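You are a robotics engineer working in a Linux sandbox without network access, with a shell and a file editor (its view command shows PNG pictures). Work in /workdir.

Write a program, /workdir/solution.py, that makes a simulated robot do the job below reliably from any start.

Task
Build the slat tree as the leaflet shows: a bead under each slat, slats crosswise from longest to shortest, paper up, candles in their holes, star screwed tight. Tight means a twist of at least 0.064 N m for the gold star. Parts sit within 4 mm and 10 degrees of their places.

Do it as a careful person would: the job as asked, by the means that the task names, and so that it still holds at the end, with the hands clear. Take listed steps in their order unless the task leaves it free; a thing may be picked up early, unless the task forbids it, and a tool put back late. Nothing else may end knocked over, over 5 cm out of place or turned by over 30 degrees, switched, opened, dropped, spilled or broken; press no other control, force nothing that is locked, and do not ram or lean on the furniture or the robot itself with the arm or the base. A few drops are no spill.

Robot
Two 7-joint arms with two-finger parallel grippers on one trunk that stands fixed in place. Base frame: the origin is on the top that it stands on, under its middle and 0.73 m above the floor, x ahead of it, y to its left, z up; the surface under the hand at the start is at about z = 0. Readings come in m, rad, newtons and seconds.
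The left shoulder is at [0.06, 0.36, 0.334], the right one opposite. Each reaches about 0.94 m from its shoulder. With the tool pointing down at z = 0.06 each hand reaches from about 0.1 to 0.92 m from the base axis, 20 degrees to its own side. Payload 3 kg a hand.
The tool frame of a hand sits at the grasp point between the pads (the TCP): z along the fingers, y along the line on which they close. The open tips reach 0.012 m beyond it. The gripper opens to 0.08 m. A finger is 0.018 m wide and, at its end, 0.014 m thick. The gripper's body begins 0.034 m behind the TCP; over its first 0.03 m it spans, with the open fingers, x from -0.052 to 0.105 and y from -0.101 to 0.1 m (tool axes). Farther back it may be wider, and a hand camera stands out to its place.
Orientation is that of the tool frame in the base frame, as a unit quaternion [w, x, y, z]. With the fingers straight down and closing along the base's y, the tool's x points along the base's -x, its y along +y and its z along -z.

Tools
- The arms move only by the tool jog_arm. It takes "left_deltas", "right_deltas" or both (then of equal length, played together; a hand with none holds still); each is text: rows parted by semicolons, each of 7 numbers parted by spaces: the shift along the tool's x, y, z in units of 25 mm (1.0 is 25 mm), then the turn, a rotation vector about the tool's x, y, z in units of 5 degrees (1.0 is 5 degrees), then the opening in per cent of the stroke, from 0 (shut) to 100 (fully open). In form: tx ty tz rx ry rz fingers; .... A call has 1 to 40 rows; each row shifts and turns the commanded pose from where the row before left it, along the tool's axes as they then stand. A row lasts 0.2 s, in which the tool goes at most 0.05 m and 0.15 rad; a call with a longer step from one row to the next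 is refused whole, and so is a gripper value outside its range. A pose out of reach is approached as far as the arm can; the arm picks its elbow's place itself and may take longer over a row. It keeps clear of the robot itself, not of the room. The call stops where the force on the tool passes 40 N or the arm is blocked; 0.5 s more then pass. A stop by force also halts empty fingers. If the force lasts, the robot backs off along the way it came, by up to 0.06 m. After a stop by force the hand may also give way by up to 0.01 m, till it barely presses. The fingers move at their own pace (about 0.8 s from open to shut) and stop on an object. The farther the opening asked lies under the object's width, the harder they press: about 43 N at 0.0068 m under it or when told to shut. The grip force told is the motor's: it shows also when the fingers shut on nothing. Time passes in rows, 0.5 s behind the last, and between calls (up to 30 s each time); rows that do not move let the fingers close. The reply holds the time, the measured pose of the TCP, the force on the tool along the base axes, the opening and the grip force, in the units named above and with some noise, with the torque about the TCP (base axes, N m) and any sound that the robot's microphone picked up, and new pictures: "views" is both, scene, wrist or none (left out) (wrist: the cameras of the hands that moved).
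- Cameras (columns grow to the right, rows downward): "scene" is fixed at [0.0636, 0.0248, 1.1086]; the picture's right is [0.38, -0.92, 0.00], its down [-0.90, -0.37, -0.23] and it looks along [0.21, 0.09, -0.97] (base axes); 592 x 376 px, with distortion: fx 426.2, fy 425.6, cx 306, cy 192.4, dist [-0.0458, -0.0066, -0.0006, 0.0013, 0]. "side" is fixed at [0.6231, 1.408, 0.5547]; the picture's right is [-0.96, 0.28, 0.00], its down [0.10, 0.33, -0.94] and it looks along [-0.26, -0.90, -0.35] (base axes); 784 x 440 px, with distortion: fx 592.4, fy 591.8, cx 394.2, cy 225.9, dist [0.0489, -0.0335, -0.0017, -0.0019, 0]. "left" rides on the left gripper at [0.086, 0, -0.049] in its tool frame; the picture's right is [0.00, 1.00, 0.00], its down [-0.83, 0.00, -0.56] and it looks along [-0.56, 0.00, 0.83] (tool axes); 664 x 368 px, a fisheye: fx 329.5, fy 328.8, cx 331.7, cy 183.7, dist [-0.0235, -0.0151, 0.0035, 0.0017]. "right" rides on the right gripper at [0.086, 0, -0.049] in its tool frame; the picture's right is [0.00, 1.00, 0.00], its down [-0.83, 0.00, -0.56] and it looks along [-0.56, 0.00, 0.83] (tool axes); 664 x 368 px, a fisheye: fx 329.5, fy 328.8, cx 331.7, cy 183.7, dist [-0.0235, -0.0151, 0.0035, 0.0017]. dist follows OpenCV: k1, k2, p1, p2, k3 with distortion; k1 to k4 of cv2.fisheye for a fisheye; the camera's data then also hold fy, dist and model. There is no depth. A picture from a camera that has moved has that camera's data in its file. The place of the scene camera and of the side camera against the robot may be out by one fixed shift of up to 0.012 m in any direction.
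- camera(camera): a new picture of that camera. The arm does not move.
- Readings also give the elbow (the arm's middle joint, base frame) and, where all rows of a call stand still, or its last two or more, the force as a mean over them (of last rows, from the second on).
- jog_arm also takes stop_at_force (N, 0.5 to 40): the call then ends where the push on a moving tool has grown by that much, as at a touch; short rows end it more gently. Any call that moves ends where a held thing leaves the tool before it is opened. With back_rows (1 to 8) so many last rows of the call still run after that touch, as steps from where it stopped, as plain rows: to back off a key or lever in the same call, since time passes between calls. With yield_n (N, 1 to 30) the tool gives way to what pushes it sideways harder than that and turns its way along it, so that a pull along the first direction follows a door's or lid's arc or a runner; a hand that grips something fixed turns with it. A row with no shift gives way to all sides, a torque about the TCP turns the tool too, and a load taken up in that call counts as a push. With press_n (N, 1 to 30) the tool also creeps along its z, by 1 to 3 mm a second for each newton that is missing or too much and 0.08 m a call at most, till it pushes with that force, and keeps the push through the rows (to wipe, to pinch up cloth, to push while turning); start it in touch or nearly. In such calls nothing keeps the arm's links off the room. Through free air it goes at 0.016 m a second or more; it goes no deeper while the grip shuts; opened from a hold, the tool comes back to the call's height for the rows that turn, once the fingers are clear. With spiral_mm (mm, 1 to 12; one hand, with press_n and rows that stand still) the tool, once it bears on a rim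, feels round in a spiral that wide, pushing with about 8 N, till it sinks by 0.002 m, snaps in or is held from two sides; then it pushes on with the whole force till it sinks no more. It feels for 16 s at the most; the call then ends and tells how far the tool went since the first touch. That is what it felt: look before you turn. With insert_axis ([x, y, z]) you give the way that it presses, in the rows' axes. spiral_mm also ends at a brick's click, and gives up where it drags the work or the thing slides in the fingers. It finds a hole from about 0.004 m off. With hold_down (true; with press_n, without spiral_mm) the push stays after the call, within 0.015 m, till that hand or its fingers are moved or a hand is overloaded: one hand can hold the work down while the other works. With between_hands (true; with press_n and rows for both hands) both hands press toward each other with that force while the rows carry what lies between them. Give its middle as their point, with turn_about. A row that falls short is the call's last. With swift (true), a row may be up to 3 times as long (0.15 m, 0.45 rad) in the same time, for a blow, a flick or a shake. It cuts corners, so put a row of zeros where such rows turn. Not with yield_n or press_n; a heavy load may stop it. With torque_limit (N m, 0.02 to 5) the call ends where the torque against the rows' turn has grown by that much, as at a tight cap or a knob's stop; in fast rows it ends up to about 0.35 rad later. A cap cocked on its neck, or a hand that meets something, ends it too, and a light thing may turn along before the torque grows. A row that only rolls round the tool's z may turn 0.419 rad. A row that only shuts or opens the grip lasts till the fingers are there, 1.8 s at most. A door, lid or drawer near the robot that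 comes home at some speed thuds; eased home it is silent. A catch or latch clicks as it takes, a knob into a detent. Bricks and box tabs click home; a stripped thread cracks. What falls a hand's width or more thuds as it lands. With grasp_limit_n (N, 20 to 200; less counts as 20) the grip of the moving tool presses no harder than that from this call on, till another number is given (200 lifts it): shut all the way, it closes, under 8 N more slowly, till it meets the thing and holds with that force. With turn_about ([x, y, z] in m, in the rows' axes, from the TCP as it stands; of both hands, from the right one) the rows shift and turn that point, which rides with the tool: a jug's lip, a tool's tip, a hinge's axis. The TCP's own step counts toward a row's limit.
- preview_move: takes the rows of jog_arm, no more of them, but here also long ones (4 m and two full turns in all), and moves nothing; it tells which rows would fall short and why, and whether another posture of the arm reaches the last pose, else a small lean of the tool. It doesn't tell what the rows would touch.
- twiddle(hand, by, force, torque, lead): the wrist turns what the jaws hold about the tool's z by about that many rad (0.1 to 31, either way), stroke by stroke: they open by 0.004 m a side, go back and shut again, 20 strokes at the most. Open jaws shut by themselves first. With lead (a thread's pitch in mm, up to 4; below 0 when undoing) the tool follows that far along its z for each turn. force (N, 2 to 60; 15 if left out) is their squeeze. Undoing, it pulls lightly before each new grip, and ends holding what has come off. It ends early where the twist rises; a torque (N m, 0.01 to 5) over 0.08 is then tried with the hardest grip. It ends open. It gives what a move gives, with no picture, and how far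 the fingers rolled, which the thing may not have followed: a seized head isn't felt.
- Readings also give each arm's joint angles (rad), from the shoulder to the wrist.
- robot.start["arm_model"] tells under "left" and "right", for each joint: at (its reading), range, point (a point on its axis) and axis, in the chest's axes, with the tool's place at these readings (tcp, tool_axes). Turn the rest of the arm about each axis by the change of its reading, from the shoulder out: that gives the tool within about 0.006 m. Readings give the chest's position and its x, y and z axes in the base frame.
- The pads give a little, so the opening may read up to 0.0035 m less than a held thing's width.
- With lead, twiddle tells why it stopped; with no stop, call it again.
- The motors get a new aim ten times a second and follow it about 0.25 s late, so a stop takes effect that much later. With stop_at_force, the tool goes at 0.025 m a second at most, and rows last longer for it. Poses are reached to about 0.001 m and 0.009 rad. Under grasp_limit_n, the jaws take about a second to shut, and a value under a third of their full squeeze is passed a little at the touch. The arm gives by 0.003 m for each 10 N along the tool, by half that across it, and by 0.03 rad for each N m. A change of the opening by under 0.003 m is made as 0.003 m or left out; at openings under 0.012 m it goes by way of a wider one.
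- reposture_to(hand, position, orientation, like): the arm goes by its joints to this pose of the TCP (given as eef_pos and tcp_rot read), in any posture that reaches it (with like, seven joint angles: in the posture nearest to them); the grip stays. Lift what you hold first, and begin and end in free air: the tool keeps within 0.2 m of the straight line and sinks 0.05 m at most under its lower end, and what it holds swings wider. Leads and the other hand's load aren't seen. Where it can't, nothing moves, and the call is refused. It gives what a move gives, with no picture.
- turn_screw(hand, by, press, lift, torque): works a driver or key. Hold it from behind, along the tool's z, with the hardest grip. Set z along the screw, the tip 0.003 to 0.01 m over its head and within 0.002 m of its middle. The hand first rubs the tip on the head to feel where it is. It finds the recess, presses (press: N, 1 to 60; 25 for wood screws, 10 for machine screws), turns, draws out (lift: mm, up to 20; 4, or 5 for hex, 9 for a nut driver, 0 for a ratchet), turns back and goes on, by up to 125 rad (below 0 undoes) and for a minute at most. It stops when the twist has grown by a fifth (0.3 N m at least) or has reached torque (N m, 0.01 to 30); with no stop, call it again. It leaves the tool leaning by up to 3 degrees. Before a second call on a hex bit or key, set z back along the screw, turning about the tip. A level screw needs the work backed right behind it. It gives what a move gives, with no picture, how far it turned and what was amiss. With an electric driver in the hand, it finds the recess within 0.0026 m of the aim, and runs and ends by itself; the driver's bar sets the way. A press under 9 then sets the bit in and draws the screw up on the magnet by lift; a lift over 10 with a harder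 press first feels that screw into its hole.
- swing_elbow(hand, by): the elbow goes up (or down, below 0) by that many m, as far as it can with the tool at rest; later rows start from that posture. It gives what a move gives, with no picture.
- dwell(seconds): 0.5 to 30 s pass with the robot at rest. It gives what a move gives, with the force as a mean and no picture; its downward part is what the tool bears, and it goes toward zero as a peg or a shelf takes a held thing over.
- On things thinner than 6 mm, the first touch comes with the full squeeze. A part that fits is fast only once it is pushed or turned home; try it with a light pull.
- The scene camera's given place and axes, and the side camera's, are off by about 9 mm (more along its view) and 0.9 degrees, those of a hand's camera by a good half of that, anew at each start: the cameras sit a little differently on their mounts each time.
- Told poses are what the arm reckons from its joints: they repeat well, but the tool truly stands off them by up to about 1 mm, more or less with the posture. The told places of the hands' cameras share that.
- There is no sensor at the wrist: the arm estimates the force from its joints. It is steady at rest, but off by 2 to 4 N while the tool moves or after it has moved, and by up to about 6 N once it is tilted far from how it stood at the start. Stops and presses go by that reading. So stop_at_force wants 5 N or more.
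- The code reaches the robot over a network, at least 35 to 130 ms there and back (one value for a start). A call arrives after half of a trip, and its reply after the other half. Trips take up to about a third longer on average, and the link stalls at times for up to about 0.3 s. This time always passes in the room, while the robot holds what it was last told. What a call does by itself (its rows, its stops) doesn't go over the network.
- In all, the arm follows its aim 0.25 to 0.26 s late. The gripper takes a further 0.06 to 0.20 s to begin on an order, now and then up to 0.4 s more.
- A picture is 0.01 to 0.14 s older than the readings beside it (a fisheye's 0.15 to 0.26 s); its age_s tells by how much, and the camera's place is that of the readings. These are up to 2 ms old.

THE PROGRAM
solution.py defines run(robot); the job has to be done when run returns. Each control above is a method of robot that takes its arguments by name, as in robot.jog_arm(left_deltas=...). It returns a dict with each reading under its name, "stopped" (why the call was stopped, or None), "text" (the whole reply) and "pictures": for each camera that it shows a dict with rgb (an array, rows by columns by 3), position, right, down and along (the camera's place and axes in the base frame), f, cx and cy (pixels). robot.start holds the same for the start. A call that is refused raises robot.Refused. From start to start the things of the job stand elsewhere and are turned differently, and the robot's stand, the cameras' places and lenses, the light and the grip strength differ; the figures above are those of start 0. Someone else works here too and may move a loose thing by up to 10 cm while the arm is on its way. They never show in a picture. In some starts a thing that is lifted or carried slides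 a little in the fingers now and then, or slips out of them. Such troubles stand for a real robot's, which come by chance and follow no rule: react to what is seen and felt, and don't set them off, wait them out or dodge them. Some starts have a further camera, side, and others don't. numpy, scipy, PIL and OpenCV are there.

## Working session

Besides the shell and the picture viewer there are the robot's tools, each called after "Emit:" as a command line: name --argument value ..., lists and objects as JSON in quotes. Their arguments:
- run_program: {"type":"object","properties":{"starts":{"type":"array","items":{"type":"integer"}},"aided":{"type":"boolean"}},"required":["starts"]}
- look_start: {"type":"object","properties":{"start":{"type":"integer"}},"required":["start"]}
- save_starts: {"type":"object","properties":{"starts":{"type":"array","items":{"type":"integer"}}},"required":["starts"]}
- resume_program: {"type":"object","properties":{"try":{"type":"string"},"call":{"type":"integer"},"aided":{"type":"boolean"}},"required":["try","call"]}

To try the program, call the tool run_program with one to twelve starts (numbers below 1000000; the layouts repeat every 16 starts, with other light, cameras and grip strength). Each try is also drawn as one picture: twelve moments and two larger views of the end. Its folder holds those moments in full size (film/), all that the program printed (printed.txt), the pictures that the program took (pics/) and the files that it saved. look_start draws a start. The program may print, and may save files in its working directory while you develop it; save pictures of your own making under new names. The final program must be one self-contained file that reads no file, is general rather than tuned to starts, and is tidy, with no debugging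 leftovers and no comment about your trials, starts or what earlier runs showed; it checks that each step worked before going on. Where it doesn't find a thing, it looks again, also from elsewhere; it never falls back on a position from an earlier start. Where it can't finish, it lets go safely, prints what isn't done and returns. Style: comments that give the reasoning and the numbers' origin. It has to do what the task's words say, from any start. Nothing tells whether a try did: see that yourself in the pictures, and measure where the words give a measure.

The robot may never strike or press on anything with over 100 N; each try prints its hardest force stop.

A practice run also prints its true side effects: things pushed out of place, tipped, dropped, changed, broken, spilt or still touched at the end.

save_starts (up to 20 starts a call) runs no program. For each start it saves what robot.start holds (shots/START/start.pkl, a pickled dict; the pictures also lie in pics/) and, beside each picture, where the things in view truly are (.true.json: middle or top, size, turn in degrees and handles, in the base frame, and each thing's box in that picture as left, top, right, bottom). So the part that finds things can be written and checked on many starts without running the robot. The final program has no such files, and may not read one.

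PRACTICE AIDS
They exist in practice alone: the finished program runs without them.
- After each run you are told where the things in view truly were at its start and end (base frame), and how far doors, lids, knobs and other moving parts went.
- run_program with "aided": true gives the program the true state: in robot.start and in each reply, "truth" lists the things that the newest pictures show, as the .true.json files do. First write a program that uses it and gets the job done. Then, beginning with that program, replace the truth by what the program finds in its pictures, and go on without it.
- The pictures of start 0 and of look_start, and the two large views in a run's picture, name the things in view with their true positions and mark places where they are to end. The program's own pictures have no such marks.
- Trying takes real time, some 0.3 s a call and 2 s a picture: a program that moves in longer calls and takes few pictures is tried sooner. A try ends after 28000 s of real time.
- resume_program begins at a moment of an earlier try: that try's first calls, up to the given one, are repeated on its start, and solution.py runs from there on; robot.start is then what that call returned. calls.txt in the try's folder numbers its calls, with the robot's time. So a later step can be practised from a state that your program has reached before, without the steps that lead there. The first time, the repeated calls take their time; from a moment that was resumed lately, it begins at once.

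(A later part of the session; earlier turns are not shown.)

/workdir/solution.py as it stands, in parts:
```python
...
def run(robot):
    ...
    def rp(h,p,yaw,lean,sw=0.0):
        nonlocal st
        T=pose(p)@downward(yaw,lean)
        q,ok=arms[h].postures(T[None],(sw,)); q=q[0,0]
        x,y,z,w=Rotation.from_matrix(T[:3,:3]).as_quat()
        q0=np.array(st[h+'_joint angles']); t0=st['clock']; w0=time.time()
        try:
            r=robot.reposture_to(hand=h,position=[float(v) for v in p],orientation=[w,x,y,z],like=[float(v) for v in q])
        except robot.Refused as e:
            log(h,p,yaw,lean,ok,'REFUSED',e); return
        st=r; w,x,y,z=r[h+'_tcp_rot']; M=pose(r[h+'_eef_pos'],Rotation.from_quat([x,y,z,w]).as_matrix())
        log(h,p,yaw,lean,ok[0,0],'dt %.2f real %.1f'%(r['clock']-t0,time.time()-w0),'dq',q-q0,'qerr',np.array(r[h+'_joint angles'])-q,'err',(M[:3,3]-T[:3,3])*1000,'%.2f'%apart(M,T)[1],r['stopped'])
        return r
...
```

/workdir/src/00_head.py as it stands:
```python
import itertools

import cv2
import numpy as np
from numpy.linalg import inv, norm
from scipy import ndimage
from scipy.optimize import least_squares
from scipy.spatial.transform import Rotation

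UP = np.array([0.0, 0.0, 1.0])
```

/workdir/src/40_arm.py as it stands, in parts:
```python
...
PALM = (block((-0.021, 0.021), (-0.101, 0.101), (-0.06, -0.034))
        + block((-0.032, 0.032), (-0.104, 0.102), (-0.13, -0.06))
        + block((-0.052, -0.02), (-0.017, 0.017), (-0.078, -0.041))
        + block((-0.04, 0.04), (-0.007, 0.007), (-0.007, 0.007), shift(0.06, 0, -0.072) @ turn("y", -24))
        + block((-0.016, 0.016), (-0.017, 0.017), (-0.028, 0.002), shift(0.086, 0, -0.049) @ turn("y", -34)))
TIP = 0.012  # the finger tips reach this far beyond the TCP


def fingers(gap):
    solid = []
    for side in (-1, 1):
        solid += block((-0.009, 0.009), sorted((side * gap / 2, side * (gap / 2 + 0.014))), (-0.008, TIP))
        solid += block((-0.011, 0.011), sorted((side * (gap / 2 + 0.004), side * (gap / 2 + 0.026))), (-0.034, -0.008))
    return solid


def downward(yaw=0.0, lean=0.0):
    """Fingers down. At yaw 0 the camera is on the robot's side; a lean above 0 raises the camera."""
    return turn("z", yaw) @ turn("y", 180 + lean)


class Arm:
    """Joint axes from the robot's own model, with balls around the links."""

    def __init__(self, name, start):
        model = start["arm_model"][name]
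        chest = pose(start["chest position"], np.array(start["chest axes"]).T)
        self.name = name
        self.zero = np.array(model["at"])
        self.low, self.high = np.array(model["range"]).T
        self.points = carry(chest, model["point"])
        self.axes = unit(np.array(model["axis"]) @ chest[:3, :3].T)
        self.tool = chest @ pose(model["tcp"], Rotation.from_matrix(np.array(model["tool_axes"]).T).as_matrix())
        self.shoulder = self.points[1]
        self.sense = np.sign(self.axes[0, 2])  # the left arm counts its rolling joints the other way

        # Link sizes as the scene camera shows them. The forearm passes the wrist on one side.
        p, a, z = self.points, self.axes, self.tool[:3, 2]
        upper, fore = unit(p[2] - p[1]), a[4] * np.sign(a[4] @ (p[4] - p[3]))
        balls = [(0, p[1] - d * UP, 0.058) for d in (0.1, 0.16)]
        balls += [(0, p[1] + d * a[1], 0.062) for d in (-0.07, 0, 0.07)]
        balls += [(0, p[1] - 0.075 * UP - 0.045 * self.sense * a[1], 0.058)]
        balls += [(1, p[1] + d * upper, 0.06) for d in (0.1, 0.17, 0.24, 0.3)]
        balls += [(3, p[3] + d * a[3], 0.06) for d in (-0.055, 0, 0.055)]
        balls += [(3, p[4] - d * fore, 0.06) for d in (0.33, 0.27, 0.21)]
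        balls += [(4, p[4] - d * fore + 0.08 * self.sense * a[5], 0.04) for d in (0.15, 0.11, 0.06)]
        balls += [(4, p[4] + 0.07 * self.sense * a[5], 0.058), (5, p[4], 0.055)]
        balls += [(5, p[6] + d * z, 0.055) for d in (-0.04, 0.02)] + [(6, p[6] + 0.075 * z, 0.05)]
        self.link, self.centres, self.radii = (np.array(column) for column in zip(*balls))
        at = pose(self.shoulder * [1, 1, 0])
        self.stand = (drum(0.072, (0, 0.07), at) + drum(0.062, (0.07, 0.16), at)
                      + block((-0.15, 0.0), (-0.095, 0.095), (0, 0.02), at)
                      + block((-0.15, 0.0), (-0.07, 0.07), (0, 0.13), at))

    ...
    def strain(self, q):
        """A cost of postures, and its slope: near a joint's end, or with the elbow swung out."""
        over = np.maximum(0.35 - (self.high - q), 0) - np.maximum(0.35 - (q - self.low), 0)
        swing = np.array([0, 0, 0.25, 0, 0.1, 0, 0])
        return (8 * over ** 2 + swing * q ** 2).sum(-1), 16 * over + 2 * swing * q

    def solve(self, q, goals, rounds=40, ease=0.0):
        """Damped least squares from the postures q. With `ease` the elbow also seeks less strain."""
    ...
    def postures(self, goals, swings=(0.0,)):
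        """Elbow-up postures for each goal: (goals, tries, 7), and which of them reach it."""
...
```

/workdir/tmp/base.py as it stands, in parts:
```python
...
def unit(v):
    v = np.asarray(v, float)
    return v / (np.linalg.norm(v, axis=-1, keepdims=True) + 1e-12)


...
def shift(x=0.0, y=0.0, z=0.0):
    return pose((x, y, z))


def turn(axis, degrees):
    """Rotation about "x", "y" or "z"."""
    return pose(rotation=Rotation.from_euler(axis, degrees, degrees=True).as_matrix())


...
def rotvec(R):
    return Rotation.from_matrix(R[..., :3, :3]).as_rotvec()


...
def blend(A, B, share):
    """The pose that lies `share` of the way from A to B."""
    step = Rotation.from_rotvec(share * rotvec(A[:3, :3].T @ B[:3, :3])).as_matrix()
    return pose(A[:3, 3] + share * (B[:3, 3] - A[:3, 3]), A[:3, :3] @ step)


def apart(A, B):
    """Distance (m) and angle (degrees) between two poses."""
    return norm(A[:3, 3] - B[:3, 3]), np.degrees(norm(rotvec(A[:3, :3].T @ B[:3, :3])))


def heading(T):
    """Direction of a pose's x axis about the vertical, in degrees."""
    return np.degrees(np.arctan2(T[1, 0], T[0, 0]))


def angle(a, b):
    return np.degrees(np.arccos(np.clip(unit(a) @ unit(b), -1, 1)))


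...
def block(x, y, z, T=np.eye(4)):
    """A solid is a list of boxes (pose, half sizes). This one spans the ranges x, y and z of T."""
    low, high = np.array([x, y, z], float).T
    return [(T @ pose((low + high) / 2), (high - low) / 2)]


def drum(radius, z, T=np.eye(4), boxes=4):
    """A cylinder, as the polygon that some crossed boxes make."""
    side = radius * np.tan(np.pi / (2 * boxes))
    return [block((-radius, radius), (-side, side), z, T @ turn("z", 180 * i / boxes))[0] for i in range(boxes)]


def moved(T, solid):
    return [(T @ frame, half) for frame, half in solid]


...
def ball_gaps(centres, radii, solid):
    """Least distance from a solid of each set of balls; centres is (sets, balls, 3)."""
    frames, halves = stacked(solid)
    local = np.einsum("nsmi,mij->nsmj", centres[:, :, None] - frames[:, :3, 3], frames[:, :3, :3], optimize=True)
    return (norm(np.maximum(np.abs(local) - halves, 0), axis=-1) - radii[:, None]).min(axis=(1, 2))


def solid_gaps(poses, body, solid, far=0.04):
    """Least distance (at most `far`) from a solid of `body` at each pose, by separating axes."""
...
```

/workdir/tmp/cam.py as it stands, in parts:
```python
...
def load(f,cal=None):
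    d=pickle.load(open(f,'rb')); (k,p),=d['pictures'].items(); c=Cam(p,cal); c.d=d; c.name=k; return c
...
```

View /workdir/tmp/a.png

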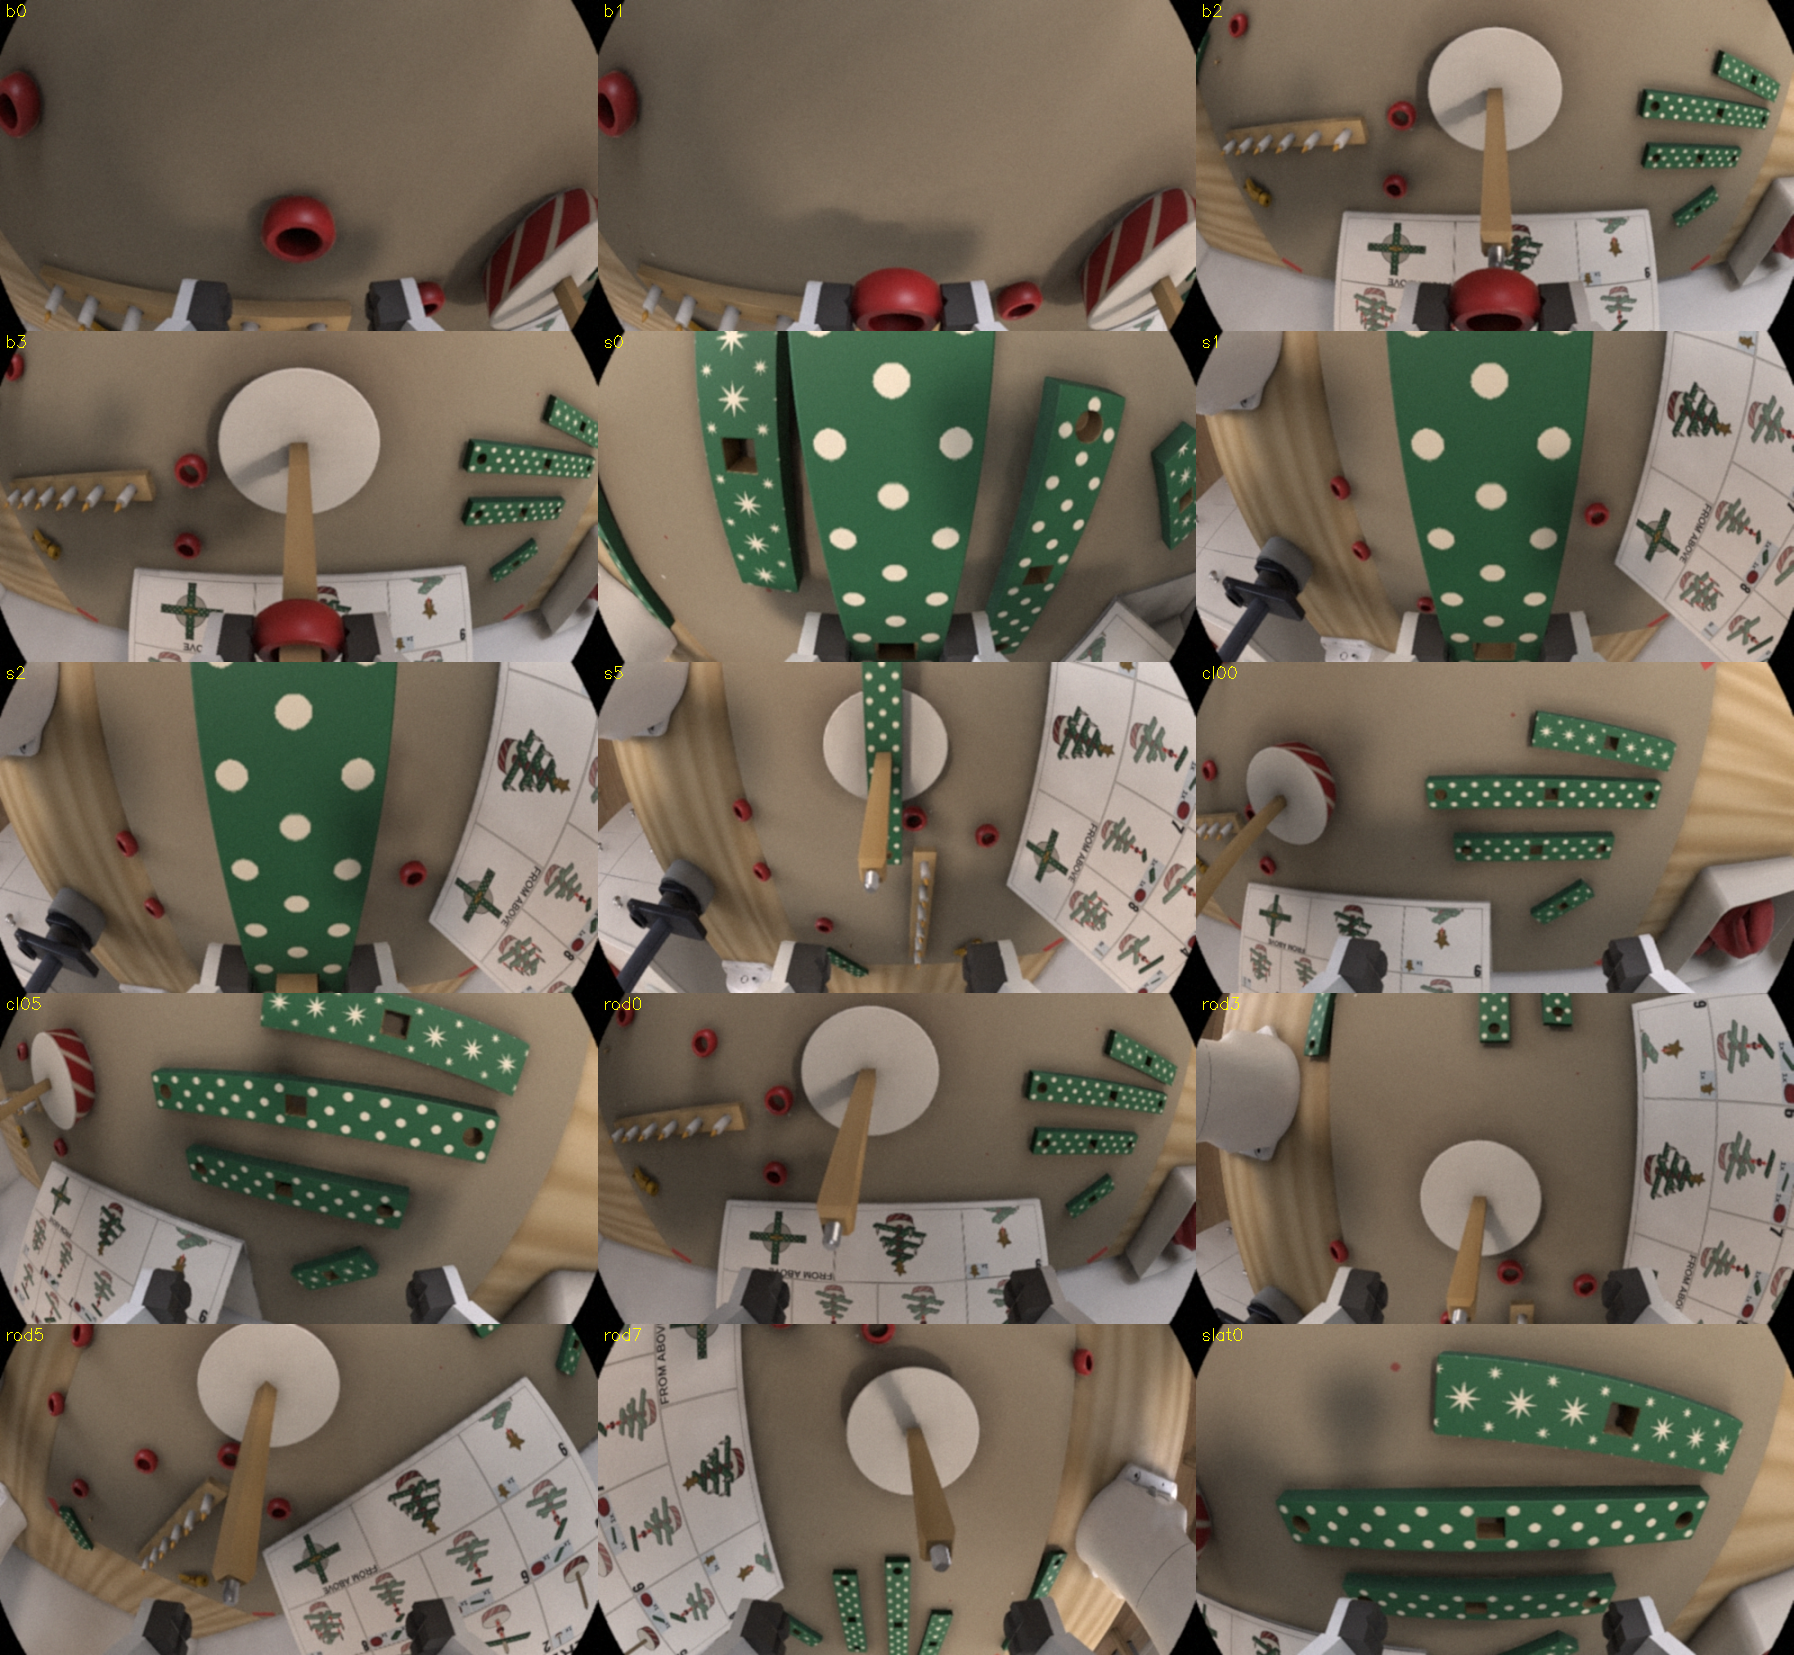

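```bash
cd /workdir && cat > src/20_things.py <<'E'


# ---------------------------------------------------------------------------------------------
# The things: sizes (measured in the hand cameras' pictures), solids and ways to grip them
# ---------------------------------------------------------------------------------------------

BOARD = 0.009  # height of the work board above the table
SLAT_LENGTHS = (0.23, 0.2, 0.17, 0.14, 0.11, 0.08)
TIP = 0.012  # the finger tips reach this far beyond the TCP


def downward(yaw=0.0, lean=0.0):
    """Fingers down. At yaw 0 the camera is on the robot's side; a lean above 0 raises the camera."""
    return turn("z", yaw) @ turn("y", 180 + lean)


def pinch(point, yaw, lean, depth, across=0.0):
    """The tool pose that has `point` between the pads, `depth` from the tips, `across` toward the camera."""
    return pose(point) @ downward(yaw, lean) @ shift(-across, 0, depth - TIP)


class Thing:
    name = ""
    solid = []

    def __init__(self, T):
        self.pose = T

    def body(self):
        return moved(self.pose, self.solid)

    @property
    def place(self):
        return self.pose[:3, 3]


class Bead(Thing):
    """A barrel about z, with its origin in the middle."""
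    name = "bead"
    width, height, opening = 0.03, 0.015, 0.044
    solid = drum(0.015, (-0.0075, 0.0075))

    def grasps(self):
        """(cost, tool pose in the thing's frame). On a leaning finger the bead sits toward the low corner."""
        for yaw, lean, depth in itertools.product(range(0, 360, 15), (0, 15, -15, 30, -30, 45), (0.006, 0.0045, 0.003)):
            across = 0.002 if lean == 0 else -0.004 * lean / 45
            yield abs(lean) / 15 + (0.006 - depth) * 400, pinch((0, 0, 0), yaw, lean, depth, across)


class Slat(Thing):
    """Its length along x, the paper toward z, the origin in the middle."""
    width, height, opening = 0.03, 0.012, 0.044

    def __init__(self, T, length):
        super().__init__(T)
        self.length = length
        self.name = f"{length * 1000:.0f} mm slat"
        self.solid = block((-length / 2, length / 2), (-0.015, 0.015), (-0.006, 0.006))
        self.sockets = [side * (length / 2 - 0.015) for side in (-1, 1)] if length > 0.15 else []

    def grasps(self):
        """Best near the middle, with the square hole a little toward the camera, where it shows."""
        for side, lean, ahead, room in itertools.product((1, -1), (0, 15, -15, 30, 40), np.arange(-0.097, 0.1, 0.015),
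                                                         (0.0015, 0.004)):
            if abs(ahead) < self.length / 2 - 0.01:
                sin, cos = np.sin(np.radians(abs(lean))), np.cos(np.radians(lean))
                depth = (0.006 - room - 0.009 * sin) / cos
                yield (abs(lean) / 15 + abs(ahead - 0.008) * (40 if ahead > 0 else 55) + (room - 0.0015) * 300,
                       pinch((side * ahead, 0, 0), 90 - 90 * side, lean, depth))


class Candle(Thing):
    """Stands along z on its origin."""
    name = "candle"
    width, height, opening = 0.01, 0.049, 0.022
    solid = drum(0.005, (0, 0.049), boxes=2)

    def grasps(self):
        """With the camera low the hand leans out of the tree, and sees the candle's foot."""
        for yaw, lean in itertools.product(range(0, 360, 15), (-22, -14, -30)):
            yield abs(lean + 22) / 10, pinch((0, 0, 0.031), yaw, lean, 0.007)


class Star(Thing):
    """From the hub's underside along z to the top point; the plate's faces look along y."""
    name = "star"
    width, opening = 0.021, 0.036
    solid = drum(0.0105, (0, 0.012)) + block((-0.027, 0.027), (-0.004, 0.004), (0.011, 0.062))

    def grasps(self):
        """By the hub, clear of the lower points, with the plate sticking out away from the camera."""
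        for side, lean, depth in itertools.product((90, -90), (0, -10, 10, -20), (0.009, 0.007, 0.005)):
            lying = shift(0, 0, 0.0005 - 0.0002 * max(lean, 0)) @ turn("z", 90 + side) @ turn("x", -90)
            yield abs(lean) / 10 + (0.009 - depth) * 300, lying @ pinch((0, 0, 0), -90, lean, depth)


class Foot(Thing):
    """The foot with its square rod; the origin is on the board."""
    name = "foot"
    radius, top, shoulder, stud = 0.058, 0.036, 0.201, 0.21
    solid = drum(radius, (0, top)) + block((-0.006, 0.006), (-0.006, 0.006), (top, stud))


class Rack(Thing):
    """The candles' rack, along x; the origin is on the board."""
    name = "rack"
    top = 0.012
    solid = block((-0.126, 0.126), (-0.014, 0.014), (0, top))


class Leaflet(Thing):
    """The origin is the middle of its lower edge. Board, walls and bin stand fixed around it."""
    name = "leaflet"
    sheet = turn("y", 30)
    solid = (block((-0.002, 0.004), (-0.217, 0.217), (0, 0.302), sheet)
             + block((0.004, 0.06), (-0.217, 0.217), (0, 0.2), sheet))
    ground = (block((-0.353, 0.197), (-0.44, 0.44), (-0.05, 0)) + block((-0.8, 0.2), (-0.8, 1), (-0.1, -BOARD)))
    room = (block((0.2, 0.4), (-1, 1.2), (-0.1, 1.2)) + block((-1.2, 0.4), (-1, -0.8), (-0.1, 1.2))
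            + block((-0.05, 0.2), (0.46, 0.8), (0, 0.15)))
E
python3 - <<'E'
s=open('/workdir/src/40_arm.py').read()
s=s.replace("TIP = 0.012  # the finger tips reach this far beyond the TCP\n","")
a=s.index("def downward"); b=s.index("class Arm")
s=s[:a]+s[b:]
open('/workdir/src/40_arm.py','w').write(s)
E
cat > src/50_motion.py <<'E'


# ---------------------------------------------------------------------------------------------
# Moving a hand clear of everything known
# ---------------------------------------------------------------------------------------------

class Trouble(Exception):
    """A step didn't work. The job looks at things anew and tries it again."""


# The scene camera's pole stands between the arms, with a bracket that reaches forward.
POLE = drum(0.05, (0, 0.06)) + block((-0.03, 0.03), (-0.03, 0.03), (0, 1.1)) + block((0, 0.065), (-0.035, 0.035), (0.05, 0.2))
Reach = collections.namedtuple("Reach", "cost index tool high posture")


class Scene:
    """What is known of the things, and the robot's latest readings."""

    def __init__(self, robot):
        self.robot, self.readings = robot, robot.start
        self.things, self.leaflet = [], None
        self.hands = [Hand(name, self) for name in ("left", "right")]

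    def call(self, method, **arguments):
        self.readings = {**self.readings, **getattr(self.robot, method)(**arguments)}
        return self.readings["stopped"]

    def ground(self):
        return moved(self.leaflet.pose, Leaflet.ground)

    def obstacles(self, skip=()):
        skip = [*skip, *(hand.load for hand in self.hands)]
        solid = POLE + self.leaflet.body() + moved(self.leaflet.pose, Leaflet.room)
        return solid + [box for thing in self.things if thing not in skip for box in thing.body()]


class Hand:
    def __init__(self, name, scene):
        self.name, self.scene = name, scene
        self.arm = Arm(name, scene.readings)
        self.opening = 0.08
        self.load, self.grip = None, None  # the thing held, and its pose in the tool frame
        self.side = np.sign(self.arm.shoulder[1])
        # Where it waits while the other hand works: high up, and on the open side also swung out.
        rest = shift(0.33, 0.68, 0.4) @ downward(50) if name == "left" else shift(0.4, -0.33, 0.4) @ downward()
        self.rest = self.arm.postures(rest[None])[0][0, 0]

    @property
    def other(self):
        return next(hand for hand in self.scene.hands if hand is not self)

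    @property
    def q(self):
        return np.array(self.scene.readings[f"{self.name}_joint angles"])

    @property
    def gap(self):
        return self.scene.readings[f"{self.name}_finger_gap"]

    @property
    def pose(self):
        rotation = Rotation.from_quat(np.roll(self.scene.readings[f"{self.name}_tcp_rot"], -1))
        return pose(self.scene.readings[f"{self.name}_eef_pos"], rotation.as_matrix())

    def front(self):
        """The fingers as they stand, with what they hold."""
        return fingers(self.gap) + (moved(self.grip, self.load.solid) if self.load else [])

    # ----- clearances -----

    def hand_gaps(self, tools, front, solid):
        """The palm keeps 3 mm more than the fingers, as small turns move its ends farther."""
        return np.minimum(solid_gaps(tools, PALM, solid + self.scene.ground() + self.arm.stand) - 0.003,
                          solid_gaps(tools, front, solid + self.arm.stand))

    def arm_gaps(self, q, front, solid, partner):
        """Room of the links, and of the hand from both arms. Links keep 10 mm more, for the elbow's play."""
        arm, other = self.arm, self.other.arm
        balls, tools, outer = arm.balls(q), arm.tools(q), arm.link >= 4
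        solid = solid + self.scene.ground() + other.stand + moved(other.tools(partner[None])[0], PALM)
        gaps = [ball_gaps(balls[:, arm.link > 0], arm.radii[arm.link > 0], solid) - 0.01,
                ball_gaps(balls[:, outer], arm.radii[outer], arm.stand) - 0.01]
        others = np.broadcast_to(other.balls(partner[None]), balls.shape)
        for own, centres, radii in ((outer, balls[:, arm.link < 2], arm.radii[arm.link < 2]), (arm.link > 0, others, other.radii)):
            between = norm(balls[:, own, None] - centres[:, None], axis=-1) - arm.radii[own, None] - radii
            local = np.einsum("nbi,nij->nbj", centres - tools[:, None, :3, 3], tools[:, :3, :3])
            gaps += [between.min(axis=(1, 2)) - 0.01, ball_gaps(local, radii, PALM + front) - 0.01]
        return np.min(gaps, axis=0)

    def reaches(self, tools, costs, front, rise, solid, partner=None):
        """Ways to stand at one of `tools` and move straight by `rise` from there, roughly best first."""
        partner = self.other.rest if partner is None else partner
        shares = (0, 0.15, 0.35, 0.65, 1)
        lines = np.repeat(tools[None], len(shares), axis=0)
        lines[..., :3, 3] += np.reshape(shares, (-1, 1, 1)) * rise
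        left = np.nonzero(solid_gaps(tools, front, self.scene.ground(), far=0.002) > 0.0005)[0]
        left = left[np.argsort(np.array(costs)[left], kind="stable")]
        swings = (0.0, 0.7, -0.7, 1.4, -1.4)
        for first in range(0, len(left), 48):
            batch = left[first:first + 48]
            room = self.hand_gaps(lines[:, batch].reshape(-1, 4, 4), front, solid).reshape(len(shares), -1).min(0)
            batch, room = batch[room > 0.001], room[room > 0.001]
            if not len(batch):
                continue
            q, good = self.arm.postures(tools[batch], swings)
            q, index, room = q[good], np.repeat(batch, len(swings))[good.ravel()], np.repeat(room, len(swings))[good.ravel()]
            if not len(q):
                continue
            cost = np.array(costs)[index] + 0.012 / (room + 0.002) + self.arm.strain(q)[0]
            room = self.arm_gaps(q, front, solid, partner)
            for line in lines[2::2]:
                q, good = self.arm.solve(q, line[index], rounds=8)
                room = np.minimum(room, np.where(good, self.arm_gaps(q, front, solid, partner), -1))
            cost += 0.03 / (np.abs(room) + 0.01) + self.arm.strain(q)[0] + 0.15 * np.abs(q - self.q).max(axis=1)
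            for i in np.argsort(cost):
                if room[i] > 0:
                    yield Reach(cost[i], index[i], tools[index[i]], lines[-1, index[i]], q[i])

    # ----- long moves, by the joints -----

    def path_gaps(self, q):
        front, solid, tools = self.front(), self.scene.obstacles(), self.arm.tools(q)
        solid = solid + moved(self.other.pose, PALM + self.other.front())
        return np.min([self.hand_gaps(tools, front, solid), self.arm_gaps(q, front, solid, self.other.q),
                       solid_gaps(tools, front, self.scene.ground())], axis=0)

    def route(self, goal, margin, banned):
        """The quickest chain of joint-space lines, by way of raised postures, that keeps the margin."""
        ends = np.array([self.q, goal])
        tools = self.arm.tools(ends)
        seeds, vias = [], []
        for q, tool in zip(ends, tools):
            outward = unit((tool[:3, 3] - self.arm.shoulder) * [1, 1, 0])
            for height, out in itertools.product((0.0, 0.2, 0.31, 0.38), (0, 0.1, -0.1)):
                seeds.append(q)
                vias.append(pose(out * outward + UP * max(height - tool[2, 3], 0.02)) @ tool)
        vias, good = self.arm.solve(np.array(seeds), np.array(vias), rounds=15)
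        middle = np.tile(self.rest, (6, 1))  # drawn in and high, on the ends' bearings and with their rolls
        middle[:, [0, 6]] = [(a[0] + a[2], b[6]) for a in (*ends, ends.mean(0)) for b in ends]
        nodes = np.concatenate([ends, vias[good], np.clip(middle, self.arm.low + 0.1, self.arm.high - 0.1)])
        room = self.path_gaps(nodes)

        def needed(points):  # less near the two ends, which may well lie close to things
            away = norm(points[:, None] - tools[:, :3, 3], axis=-1)
            return np.minimum(margin, (room[:2] - 0.004 + 3 * margin * away).min(axis=1))

        def free(a, b):
            q = np.linspace(a, b, 4 + int(np.abs(b - a).max() / 0.04))
            points = self.arm.tools(q)[:, :3, 3]
            straight = np.linspace(points[0], points[-1], len(q))
            return (norm(points - straight, axis=1).max() < 0.16 and points[:, 2].min() > straight[:, 2].min() - 0.03
                    and (self.path_gaps(q) >= needed(points)).all())

        nodes = nodes[room >= needed(self.arm.tools(nodes)[:, :3, 3])]
        times = 0.8 + 1.4 * np.abs(nodes[:, None] - nodes).max(axis=-1)  # seconds that reposture_to takes
        for refused in banned:
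            times[0, np.abs(nodes - refused).max(axis=1) < 0.05] = np.inf
        checked = set()
        while True:
            before = csgraph.dijkstra(times, indices=1, return_predecessors=True, directed=False)[1]
            if before[0] < 0:
                return None
            chain = [0]
            while chain[-1] != 1:
                chain.append(before[chain[-1]])
            for a, b in zip(chain, chain[1:]):
                if (a, b) not in checked and not free(nodes[a], nodes[b]):
                    times[a, b] = times[b, a] = np.inf
                    break
                checked.add((a, b))
            else:
                return nodes[chain[1:]]

    def travel(self, goal):
        banned = []
        for _ in range(6):
            if np.abs(goal - self.q).max() < 0.003:
                return
            routes = (self.route(goal, margin, banned) for margin in (0.035, 0.02, 0.008))
            chain = next((chain for chain in routes if chain is not None), None)
            if chain is None:
                break
            try:
                for q in chain:
                    tool = self.arm.tools(q[None])[0]
                    stopped = self.scene.call("reposture_to", hand=self.name, position=tool[:3, 3].tolist(), like=q.tolist(),
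                                              orientation=np.roll(Rotation.from_matrix(tool[:3, :3]).as_quat(), 1).tolist())
                    self.follow()
                    if stopped:
                        raise Trouble(f"the {self.name} arm was stopped on its way: {stopped}")
                return
            except self.scene.robot.Refused:
                banned.append(q)
        raise Trouble(f"no free way for the {self.name} arm")

    def park(self):
        if np.abs(self.q - self.rest).max() > 0.15:
            self.travel(self.rest)

    # ----- short moves, in straight lines -----

    def rows(self, goals, step, still):
        rows, at = [], self.pose
        for goal in goals:
            distance, degrees = apart(at, goal)
            start, count = at, int(max(distance / step, degrees / 8)) + 1
            for share in np.arange(1, count + 1) / count:
                local = inv(at) @ blend(start, goal, share)
                rows.append([*local[:3, 3] / 0.025, *np.degrees(rotvec(local)) / 5])
                at = at @ local
        rows += [[0] * 6] * still
        return "; ".join(" ".join(f"{value:.5f}" for value in [*row, self.opening / 0.0008]) for row in rows)

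    def move(self, *goals, step=0.015, still=0, **options):
        """Straight through the goals; tells why it stopped short, if it did."""
        stopped = self.scene.call("jog_arm", **{f"{self.name}_deltas": self.rows(goals, step, still)}, views="none", **options)
        self.follow()
        return stopped

    def set_fingers(self, opening):
        self.opening = opening
        self.move(still=1)

    def follow(self):
        """What the hand holds goes with it, unless the fingers have shut on nothing."""
        if self.load:
            self.load.pose = self.pose @ self.grip
            if self.gap < 0.004:
                lost, self.load = self.load, None
                raise Trouble(f"the {lost.name} slipped out of the fingers")

    def take(self, thing, width):
        """Shuts the fingers; the pads give by up to 3.5 mm. They also centre the thing between them."""
        self.set_fingers(0.0)
        if not width - 0.004 < self.gap < width + 0.002:
            return False
        self.load, self.grip = thing, inv(self.pose) @ thing.pose
        return True

    def release(self, opening):
        self.load = None
        self.set_fingers(opening)
E
sed -i 's/^import itertools/import collections\nimport itertools/; s/^from scipy.spatial.transform/from scipy.sparse import csgraph\nfrom scipy.spatial.transform/' src/00_head.py
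cat > tmp/t0.py <<'E'

import pickle,time
np.set_printoptions(precision=4,suppress=True,linewidth=200)
def log(*a): print(*a,file=open('log.txt','a'))
def start0(sc):
    sc.leaflet=Leaflet(shift(.533,.227,BOARD))
    foot=Foot(shift(.3598,.2297,BOARD)); rack=Rack(shift(.404,-.035,BOARD)@turn('z',90))
    beads=[Bead(shift(x,y,z)@turn('y',-t)) for x,y,z,t in [(.389,.136,.0165,0),(.317,.059,.0165,0),(.48,.111,.0165,0),(.175,.149,.0128,29),(.173,.044,.0122,25),(.25,-.069,.0165,0)]]
    slats=[Slat(shift(x,y,z)@turn('z',a)@turn('x',-t),l) for l,(x,y,z,a,t) in zip(SLAT_LENGTHS,[(.374,.5,.015,-90,0),(.173,.491,.013,82,13),(.439,.49,.015,-90,0),(.322,.551,.015,-97,0),(.265,-.199,.015,127,0),(.53,.531,.015,132,0)])]
    candles=[Candle(shift(.404,.07-.042*i,.0095)) for i in range(6)]
    a=unit([-.35,-.93,-.11]); n=np.array([.05,-.13,.99]); n=unit(n-a*(a@n))
    star=Star(pose(np.array([.5006,-.1549,.0177])-.034*a,np.c_[np.cross(n,a),n,a]))
    sc.things=[foot,rack,*beads,*slats,*candles,star]
    return foot,rack,beads,slats,candles,star
def plan(sc,thing,seats,rise,skip,hands=None):
    costs,G=zip(*thing.grasps()); G=np.array(G); best=None
    tools=thing.pose@G; y=tools[:,:3,1]; up=unit(UP-y*y[:,2:])
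    for hand in hands or sc.hands:
        t=time.time()
        for n,pick in enumerate(hand.reaches(tools,costs,fingers(thing.opening),.06*up,sc.obstacles([thing]))):
            put=next(hand.reaches(seats@G[pick.index],np.zeros(len(seats)),fingers(thing.opening),rise*UP,sc.obstacles([thing,*skip])),None) if seats is not None else pick
            if put:
                log(thing.name,hand.name,'n',n,'pick %.2f (%.2f) put %.2f'%(pick.cost,costs[pick.index],put.cost),'yaw',round(heading(pick.tool@turn('z',180))),round(heading(put.tool@turn('z',180))),'lean %.0f'%angle(-pick.tool[:3,2],UP),pick.posture,'%.1fs'%(time.time()-t))
                if best is None or pick.cost+put.cost<best[0]: best=(pick.cost+put.cost,hand,pick,put)
                break
            if n>20: break
    return best[1:]
E
cat > tmp/t0off.py <<'E'
class R: 
    start=pickle.load(open('/workdir/shots/0/start.pkl','rb'))
def log(*a): print(*a)
sc=Scene(R); foot,rack,beads,slats,candles,star=start0(sc)
for h in sc.hands: print(h.rest)
for k in range(6):
    plan(sc,beads[k],np.array([foot.pose@shift(0,0,.18)@turn('z',a) for a in range(0,360,30)]),.06,[foot])
    beads[k].pose=foot.pose@shift(0,0,.0435+.027*k)
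    plan(sc,slats[k],np.array([foot.pose@shift(0,0,.18)@turn('z',a+90*(k+1)) for a in (0,180)]),.06,[foot])
    slats[k].pose=foot.pose@shift(0,0,.057+.027*k)@turn('z',90*(k+1))
for i,c in enumerate(candles):
    s=slats[i//2]; seat=s.pose@shift(s.sockets[i%2],0,-.003)
    plan(sc,c,np.array([seat@turn('z',a) for a in range(0,360,15)]),.04,[]); c.pose=seat
plan(sc,star,None,0,[])
E
cat src/*.py tmp/t0.py tmp/t0off.py > tmp/x.py; time python3 tmp/x.py
```

```text
[-0.8697 -0.4374  0.0001  2.3427 -0.0001  1.2361  0.0029]
[ 0.0881 -0.6944  0.      2.5343  0.      1.3017  0.0881]Traceback (most recent call last):
  File "/workdir/tmp/x.py", line 646, in <module>
    plan(sc,beads[k],np.array([foot.pose@shift(0,0,.18)@turn('z',a) for a in range(0,360,30)]),.06,[foot])
    ~~~~^^^^^^^^^^^^^^^^^^^^^^^^^^^^^^^^^^^^^^^^^^^^^^^^^^^^^^^^^^^^^^^^^^^^^^^^^^^^^^^^^^^^^^^^^^^^^^^^^^
  File "/workdir/tmp/x.py", line 639, in plan
    return best[1:]
           ~~~~^^^^
TypeError: 'NoneType' object is not subscriptable

real	0m2.168s
user	0m1.939s
sys	0m0.247s
```

```bash
cd /workdir && cat > tmp/dbg.py <<'E'
class R: 
    start=pickle.load(open('/workdir/shots/0/start.pkl','rb'))
def log(*a): print(*a)
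sc=Scene(R); foot,rack,beads,slats,candles,star=start0(sc)
h=sc.hands[0]; b=beads[0]
costs,G=zip(*b.grasps()); G=np.array(G); tools=b.pose@G
print(solid_gaps(tools[:18],fingers(.044),sc.ground()))
print(h.hand_gaps(tools[::18],fingers(.044),sc.obstacles([b])))
q,ok=h.arm.postures(tools[::18]); print(ok.ravel())
print(h.arm_gaps(q[:,0],fingers(.044),sc.obstacles([b]),h.other.rest))
T=np.array([foot.pose@shift(0,0,.18)@turn('z',a) for a in range(0,360,30)])@G[0]
print(h.hand_gaps(T,fingers(.044),sc.obstacles([b,foot])))
q,ok=h.arm.postures(T); print(ok.ravel())
print(h.arm_gaps(q[:,0],fingers(.044),sc.obstacles([b]),h.other.rest))
E
cat src/*.py tmp/t0.py tmp/dbg.py > tmp/x.py; time python3 tmp/x.py
```

```text
[ 0.0015  0.003   0.0045 -0.0003  0.0012  0.0026 -0.0003  0.0012  0.0026 -0.0009  0.0004  0.0017 -0.0009  0.0004  0.0017 -0.0003  0.0008  0.0018]
[-0.0114 -0.0143 -0.0174 -0.0074  0.0004  0.0085  0.004   0.0033  0.0085  0.0085  0.0039 -0.0064 -0.0138 -0.0163 -0.0194 -0.0046  0.0039  0.0054  0.0032 -0.0234 -0.0066  0.0085  0.0078 -0.0029]
[ True  True  True  True  True  True  True  True  True  True  True  True  True  True  True  True  True  True  True  True  True  True  True  True]
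[-0.0234 -0.0239 -0.0245 -0.0249 -0.0254 -0.0257 -0.0258 -0.0527 -0.0351 -0.0255 -0.0251 -0.0247 -0.0242 -0.0236 -0.0231 -0.0227 -0.0223 -0.022  -0.0218 -0.0218 -0.0219 -0.0221 -0.0225 -0.0229]
[0.037 0.037 0.037 0.037 0.037 0.037 0.037 0.037 0.037 0.037 0.037 0.037]
[ True  True  True  True  True  True  True  True  True  True  True  True]
[-0.059 -0.059 -0.059 -0.059 -0.059 -0.059 -0.059 -0.059 -0.059 -0.059 -0.059 -0.059]
real	0m0.398s
user	0m0.557s
sys	0m0.043s
```

```bash
cd /workdir && cat >> tmp/dbg.py <<'E'
arm=h.arm; balls=arm.balls(q[:1,0])[0]
for i,(c,r,l) in enumerate(zip(balls,arm.radii,arm.link)):
    print(i,l,c,ball_gaps(c[None,None],np.array([r]),sc.obstacles()+sc.ground()),[ (j,round(norm(c-balls[j])-r-arm.radii[j],3)) for j in range(10) if l>=4 and norm(c-balls[j])-r-arm.radii[j]<.02])
print(q[0])
E
cat src/*.py tmp/t0.py tmp/dbg.py > tmp/x.py; python3 tmp/x.py | tail -25
```

```text
0 0 [0.06   0.36   0.2339] [0.1759] []
1 0 [0.06   0.36   0.1739] [0.1159] []
2 0 [0.0322 0.2957 0.3339] [0.2037] []
3 0 [0.06   0.36   0.3339] [0.2689] []
4 0 [0.0878 0.4243 0.3339] [0.2616] []
5 0 [0.0778 0.4013 0.2589] [0.1942] []
6 1 [0.021  0.3768 0.4244] [0.2868] []
7 1 [-0.0063  0.3886  0.4878] [0.2986] []
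8 1 [-0.0335  0.4004  0.5512] [0.3104] []
9 1 [-0.0569  0.4105  0.6055] [0.3215] []
10 3 [-0.0165  0.3331  0.6551] [0.2431] []
11 3 [0.0053 0.3836 0.6551] [0.2936] []
12 3 [0.0271 0.4341 0.6551] [0.3441] []
13 3 [0.0955 0.3447 0.6628] [0.2614] []
14 3 [0.1292 0.3301 0.6154] [0.2561] []
15 3 [0.163  0.3155 0.568 ] [0.255] []
16 4 [0.165  0.2275 0.5205] [0.1992] []
17 4 [0.1875 0.2178 0.4889] [0.2051] []
18 4 [0.2156 0.2057 0.4494] [0.2155] []
19 4 [0.2533 0.2003 0.4019] [0.152] []
20 5 [0.281  0.2646 0.4019] [0.144] []
21 5 [0.3618 0.2296 0.335 ] [0.061] []
22 5 [0.3618 0.2296 0.275 ] [0.001] []
23 6 [0.3618 0.2296 0.22  ] [-0.049] []
[[ 0.4077 -0.4388  0.0001  2.9213  0.      0.6589  0.4077]]
```

```bash
cd /workdir && python3 - <<'E'
s=open('src/40_arm.py').read()
s=s.replace("balls += [(5, p[6] + d * z, 0.055) for d in (-0.04, 0.02)] + [(6, p[6] + 0.075 * z, 0.05)]","balls += [(5, p[6] - d * z, 0.055) for d in (0.147, 0.087)] + [(6, p[6] - 0.032 * z, 0.05)]")
open('src/40_arm.py','w').write(s)
E
cat src/*.py tmp/t0.py tmp/t0off.py > tmp/x.py; time python3 tmp/x.py
```

```text
[-0.8697 -0.4374  0.0001  2.3427 -0.0001  1.2361  0.0029]
[ 0.0881 -0.6944  0.      2.5343  0.      1.3017  0.0881]
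bead left n 0 pick 2.40 (0.00) put 1.30 yaw -45 -15 lean 0 [ 1.1131  0.1602 -0.4594  2.7137  0.2482  0.2924 -0.3648] 0.3s
bead right n 0 pick 2.15 (0.00) put 0.76 yaw 75 15 lean 0 [ 0.7619  0.5394  0.2215  2.0331 -0.2043  0.5897 -0.1856] 0.3s
230 mm slat left n 0 pick 2.55 (0.00) put 1.33 yaw -90 -90 lean 0 [-0.3983  0.0276  0.0005  2.9023  0.0001  0.2116 -1.9689] 0.3s
bead left n 0 pick 1.93 (0.00) put 1.31 yaw 30 -30 lean 0 [0.8591 0.1332 0.     2.731  0.     0.2773 1.3826] 0.2s
bead right n 0 pick 1.84 (0.00) put 0.76 yaw 30 30 lean 0 [ 1.0187  0.3155  0.      2.4158 -0.      0.4103  0.4952] 0.2s
200 mm slat left n 0 pick 5.44 (2.67) put 0.62 yaw 71 0 lean 42 [-0.8414 -0.0326 -0.3863  2.9599  0.3732  0.9169 -0.212 ] 0.2s
bead left n 0 pick 4.84 (0.00) put 1.31 yaw -30 -30 lean 0 [ 0.9673  0.3396 -0.3902  2.4171  0.311   0.4268 -0.211 ] 0.2s
bead right n 0 pick 4.57 (0.00) put 0.76 yaw -30 30 lean 0 [0.8395 0.6032 0.     1.8955 0.     0.6429 1.3631] 0.2s
170 mm slat left n 0 pick 0.98 (0.00) put 1.33 yaw 90 -90 lean 0 [-0.3492  0.1466  0.      2.7085  0.      0.2864  1.2215] 0.4s
bead left n 0 pick 7.01 (3.60) put 0.64 yaw -11 -15 lean 18 [ 0.6126 -0.1126  0.4908  2.9936  0.37    0.5663  0.5368] 0.3s
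bead right n 0 pick 4.37 (3.00) put 0.72 yaw 0 0 lean 16 [0.8462 0.4433 0.4424 2.2603 0.1505 0.5683 1.128 ] 0.4s
140 mm slat left n 0 pick 1.54 (0.00) put 1.19 yaw 83 0 lean 0 [-0.648   0.0067  0.0005  2.9346  0.0001  0.2001  0.8009] 0.3s
bead left n 0 pick 4.39 (1.60) put 1.09 yaw -165 -165 lean 11 [ 1.0221  0.046   0.0471  2.8897 -1.1522  0.1417 -0.6869] 0.2s
bead right n 0 pick 4.18 (1.60) put 0.82 yaw 165 75 lean 11 [ 1.1759  0.1804  0.051   2.6826 -0.809   0.2192 -0.882 ] 0.2s
110 mm slat left n 0 pick 0.90 (0.00) put 1.71 yaw -53 -90 lean 0 [ 0.8957  0.568   0.3192  2.0048 -0.2979  0.6129  0.4884] 0.4s
110 mm slat right n 0 pick 4.20 (2.00) put 1.45 yaw -53 90 lean 30 [ 0.4584 -0.0931 -0.0032  2.9845  1.0128  0.6167  0.4339] 0.2s
bead left n 0 pick 1.05 (0.00) put 3.33 yaw -45 -75 lean 0 [ 0.701   0.3023  0.4044  2.4815 -0.3074  0.3976  0.5881] 0.4s
bead right n 0 pick 1.29 (0.00) put 2.68 yaw 45 75 lean 0 [ 0.4807  0.051   0.4818  2.874  -0.107   0.2236  0.281 ] 0.4s
80 mm slat left n 0 pick 1.11 (0.00) put 2.86 yaw -48 0 lean 0 [-0.334   0.3345  0.      2.3823 -0.      0.4247 -1.1719] 0.3s
candle right n 0 pick 1.98 (0.00) put 2.85 yaw 60 90 lean 22 [ 0.6934  0.3634  0.2006  2.4527  0.0859 -0.0464 -0.2661] 0.2s
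candle left n 0 pick 2.14 (0.00) put 4.23 yaw -30 -90 lean 22 [ 1.2609  0.2652 -0.3803  2.6724  0.317  -0.1422  0.0647] 0.2s
candle right n 8 pick 2.38 (0.80) put 4.29 yaw 60 -90 lean 14 [ 0.716   0.286   0.1304  2.4883  0.1061  0.1313 -0.314 ] 0.6s
candle left n 0 pick 1.75 (0.00) put 2.98 yaw -45 180 lean 22 [ 0.9527  0.2977  0.0025  2.5533  0.6266 -0.1092 -0.4666] 0.2s
candle right n 0 pick 1.89 (0.00) put 2.94 yaw -135 180 lean 22 [ 0.7879  0.388   0.0002  2.1356  0.0011  1.002  -3.1397] 0.2sTraceback (most recent call last):
  File "/workdir/tmp/x.py", line 652, in <module>
    plan(sc,c,np.array([seat@turn('z',a) for a in range(0,360,15)]),.04,[]); c.pose=seat
    ~~~~^^^^^^^^^^^^^^^^^^^^^^^^^^^^^^^^^^^^^^^^^^^^^^^^^^^^^^^^^^^^^^^^^^^
  File "/workdir/tmp/x.py", line 639, in plan
    return best[1:]
           ~~~~^^^^
TypeError: 'NoneType' object is not subscriptable

real	0m12.914s
user	0m12.789s
sys	0m0.304s
```

```bash
cd /workdir && cat > tmp/dbg.py <<'E'
class R: 
    start=pickle.load(open('/workdir/shots/0/start.pkl','rb'))
def log(*a): print(*a)
sc=Scene(R); foot,rack,beads,slats,candles,star=start0(sc)
for k in range(6):
    beads[k].pose=foot.pose@shift(0,0,.0435+.027*k)
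    slats[k].pose=foot.pose@shift(0,0,.057+.027*k)@turn('z',90*(k+1))
for i in range(3):
    s=slats[i//2]; candles[i].pose=s.pose@shift(s.sockets[i%2],0,-.003)
c=candles[3]; s=slats[1]; seat=s.pose@shift(s.sockets[1],0,-.003); print(seat[:3,3])
for h in sc.hands:
  for lean in (-22,-14):
    T=np.array([pose(seat[:3,3])@pinch((0,0,.031),a,lean,.007) for a in range(-45,46,15)])
    print(h.name,lean,h.hand_gaps(T,fingers(.022),sc.obstacles([c])))
    q,ok=h.arm.postures(T,(0,.7,-.7,1.4,-1.4))
    print(np.where(ok,h.arm_gaps(q.reshape(-1,7),fingers(.022),sc.obstacles([c]),h.other.rest).reshape(ok.shape),9).T); print(q[3])
E
cat src/*.py tmp/t0.py tmp/dbg.py > tmp/x.py; python3 tmp/x.py
```

```text
[0.2748 0.2297 0.09  ]
left -22 [-0.0035  0.0016  0.0063  0.0104  0.0063  0.0016 -0.0035]
[[9. 9. 9. 9. 9. 9. 9.]
 [9. 9. 9. 9. 9. 9. 9.]
 [9. 9. 9. 9. 9. 9. 9.]
 [9. 9. 9. 9. 9. 9. 9.]
 [9. 9. 9. 9. 9. 9. 9.]]
[[ 0.6572 -1.7079 -0.1531  3.0169 -0.4333  1.1453  0.8104]
 [-0.6555 -1.7079  0.2515  3.0169  0.5244  1.9195 -0.2333]
 [ 0.8312 -1.7079  0.0649  3.0169 -0.2236  1.1575  0.8485]
 [ 0.8713 -1.389  -1.7425  3.0169 -2.147   1.3156  1.2503]
 [ 0.9139 -1.7079  0.2604  3.0169 -0.0399  1.1704  0.842 ]]
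left -14 [-0.0062 -0.0008  0.0035  0.0066  0.0035 -0.0008 -0.0062]
[[9. 9. 9. 9. 9. 9. 9.]
 [9. 9. 9. 9. 9. 9. 9.]
 [9. 9. 9. 9. 9. 9. 9.]
 [9. 9. 9. 9. 9. 9. 9.]
 [9. 9. 9. 9. 9. 9. 9.]]
[[ 0.5712 -1.7079 -0.1996  3.0169 -0.3683  1.1809  0.7169]
 [ 0.5543 -1.7079 -0.2432  3.0169 -0.4098  1.1841  0.718 ]
 [ 0.3888 -1.7079 -0.6851  3.0169 -0.8648  1.2281  0.7422]
 [ 1.4119 -1.7079  0.5813  3.0169  0.3465  1.5457  0.9337]
 [ 0.7375 -0.8764 -0.6162  3.0169 -1.0919  0.5924  1.1929]]
right -22 [-0.0035  0.0016  0.0063  0.0104  0.0063  0.0016 -0.0035]
[[-0.07   -0.0631 -0.0319 -0.0167  0.0048  0.0288  0.032 ]
 [-0.0688 -0.0364 -0.0319 -0.0167  0.0048  0.0288  0.0335]
 [-0.07   -0.07   -0.0319 -0.0167 -0.0061 -0.0036  0.005 ]
 [-0.0632 -0.0364 -0.0319 -0.0167  0.0048  0.0288  0.0335]
 [-0.0676 -0.07   -0.036  -0.0434 -0.0449 -0.0365 -0.0175]]
[[ 1.4143  0.4958 -0.1444  1.9849 -0.5303  0.6234  1.7185]
 [ 1.3982  0.495  -0.1276  1.9838 -0.5423  0.627   1.7259]
 [ 1.672   0.5288 -0.4109  2.0006 -0.3141  0.5746  1.5801]
 [ 1.3923  0.4947 -0.1213  1.9835 -0.5467  0.6283  1.7286]
 [ 1.8766  0.5884 -0.618   2.0088 -0.0904  0.5515  1.4317]]
right -14 [-0.0062 -0.0008  0.0035  0.0066  0.0035 -0.0008 -0.0062]
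[[-0.0509 -0.0262  0.0007  0.0084  0.0202  0.0274  0.0234]
 [-0.0362 -0.0099  0.0007  0.0084  0.0202  0.0274  0.0234]
 [-0.07   -0.0264  0.0007  0.0084  0.0155  0.0197  0.0234]
 [-0.0303 -0.0014  0.0007  0.0084  0.0202  0.0274  0.0234]
 [-0.07   -0.0265 -0.0095 -0.0114 -0.0097 -0.004   0.0051]]
[[ 1.343   0.4932 -0.0904  1.9738 -0.3276  0.6274  1.5263]
 [ 1.1787  0.4946  0.0808  1.9653 -0.4533  0.6545  1.6064]
 [ 1.5691  0.5145 -0.3227  1.9817 -0.1376  0.6038  1.402 ]
 [ 1.141   0.4968  0.1204  1.9631 -0.4813  0.6619  1.6239]
 [ 1.7165  0.5456 -0.4733  1.9835  0.005   0.5989  1.3075]]
```

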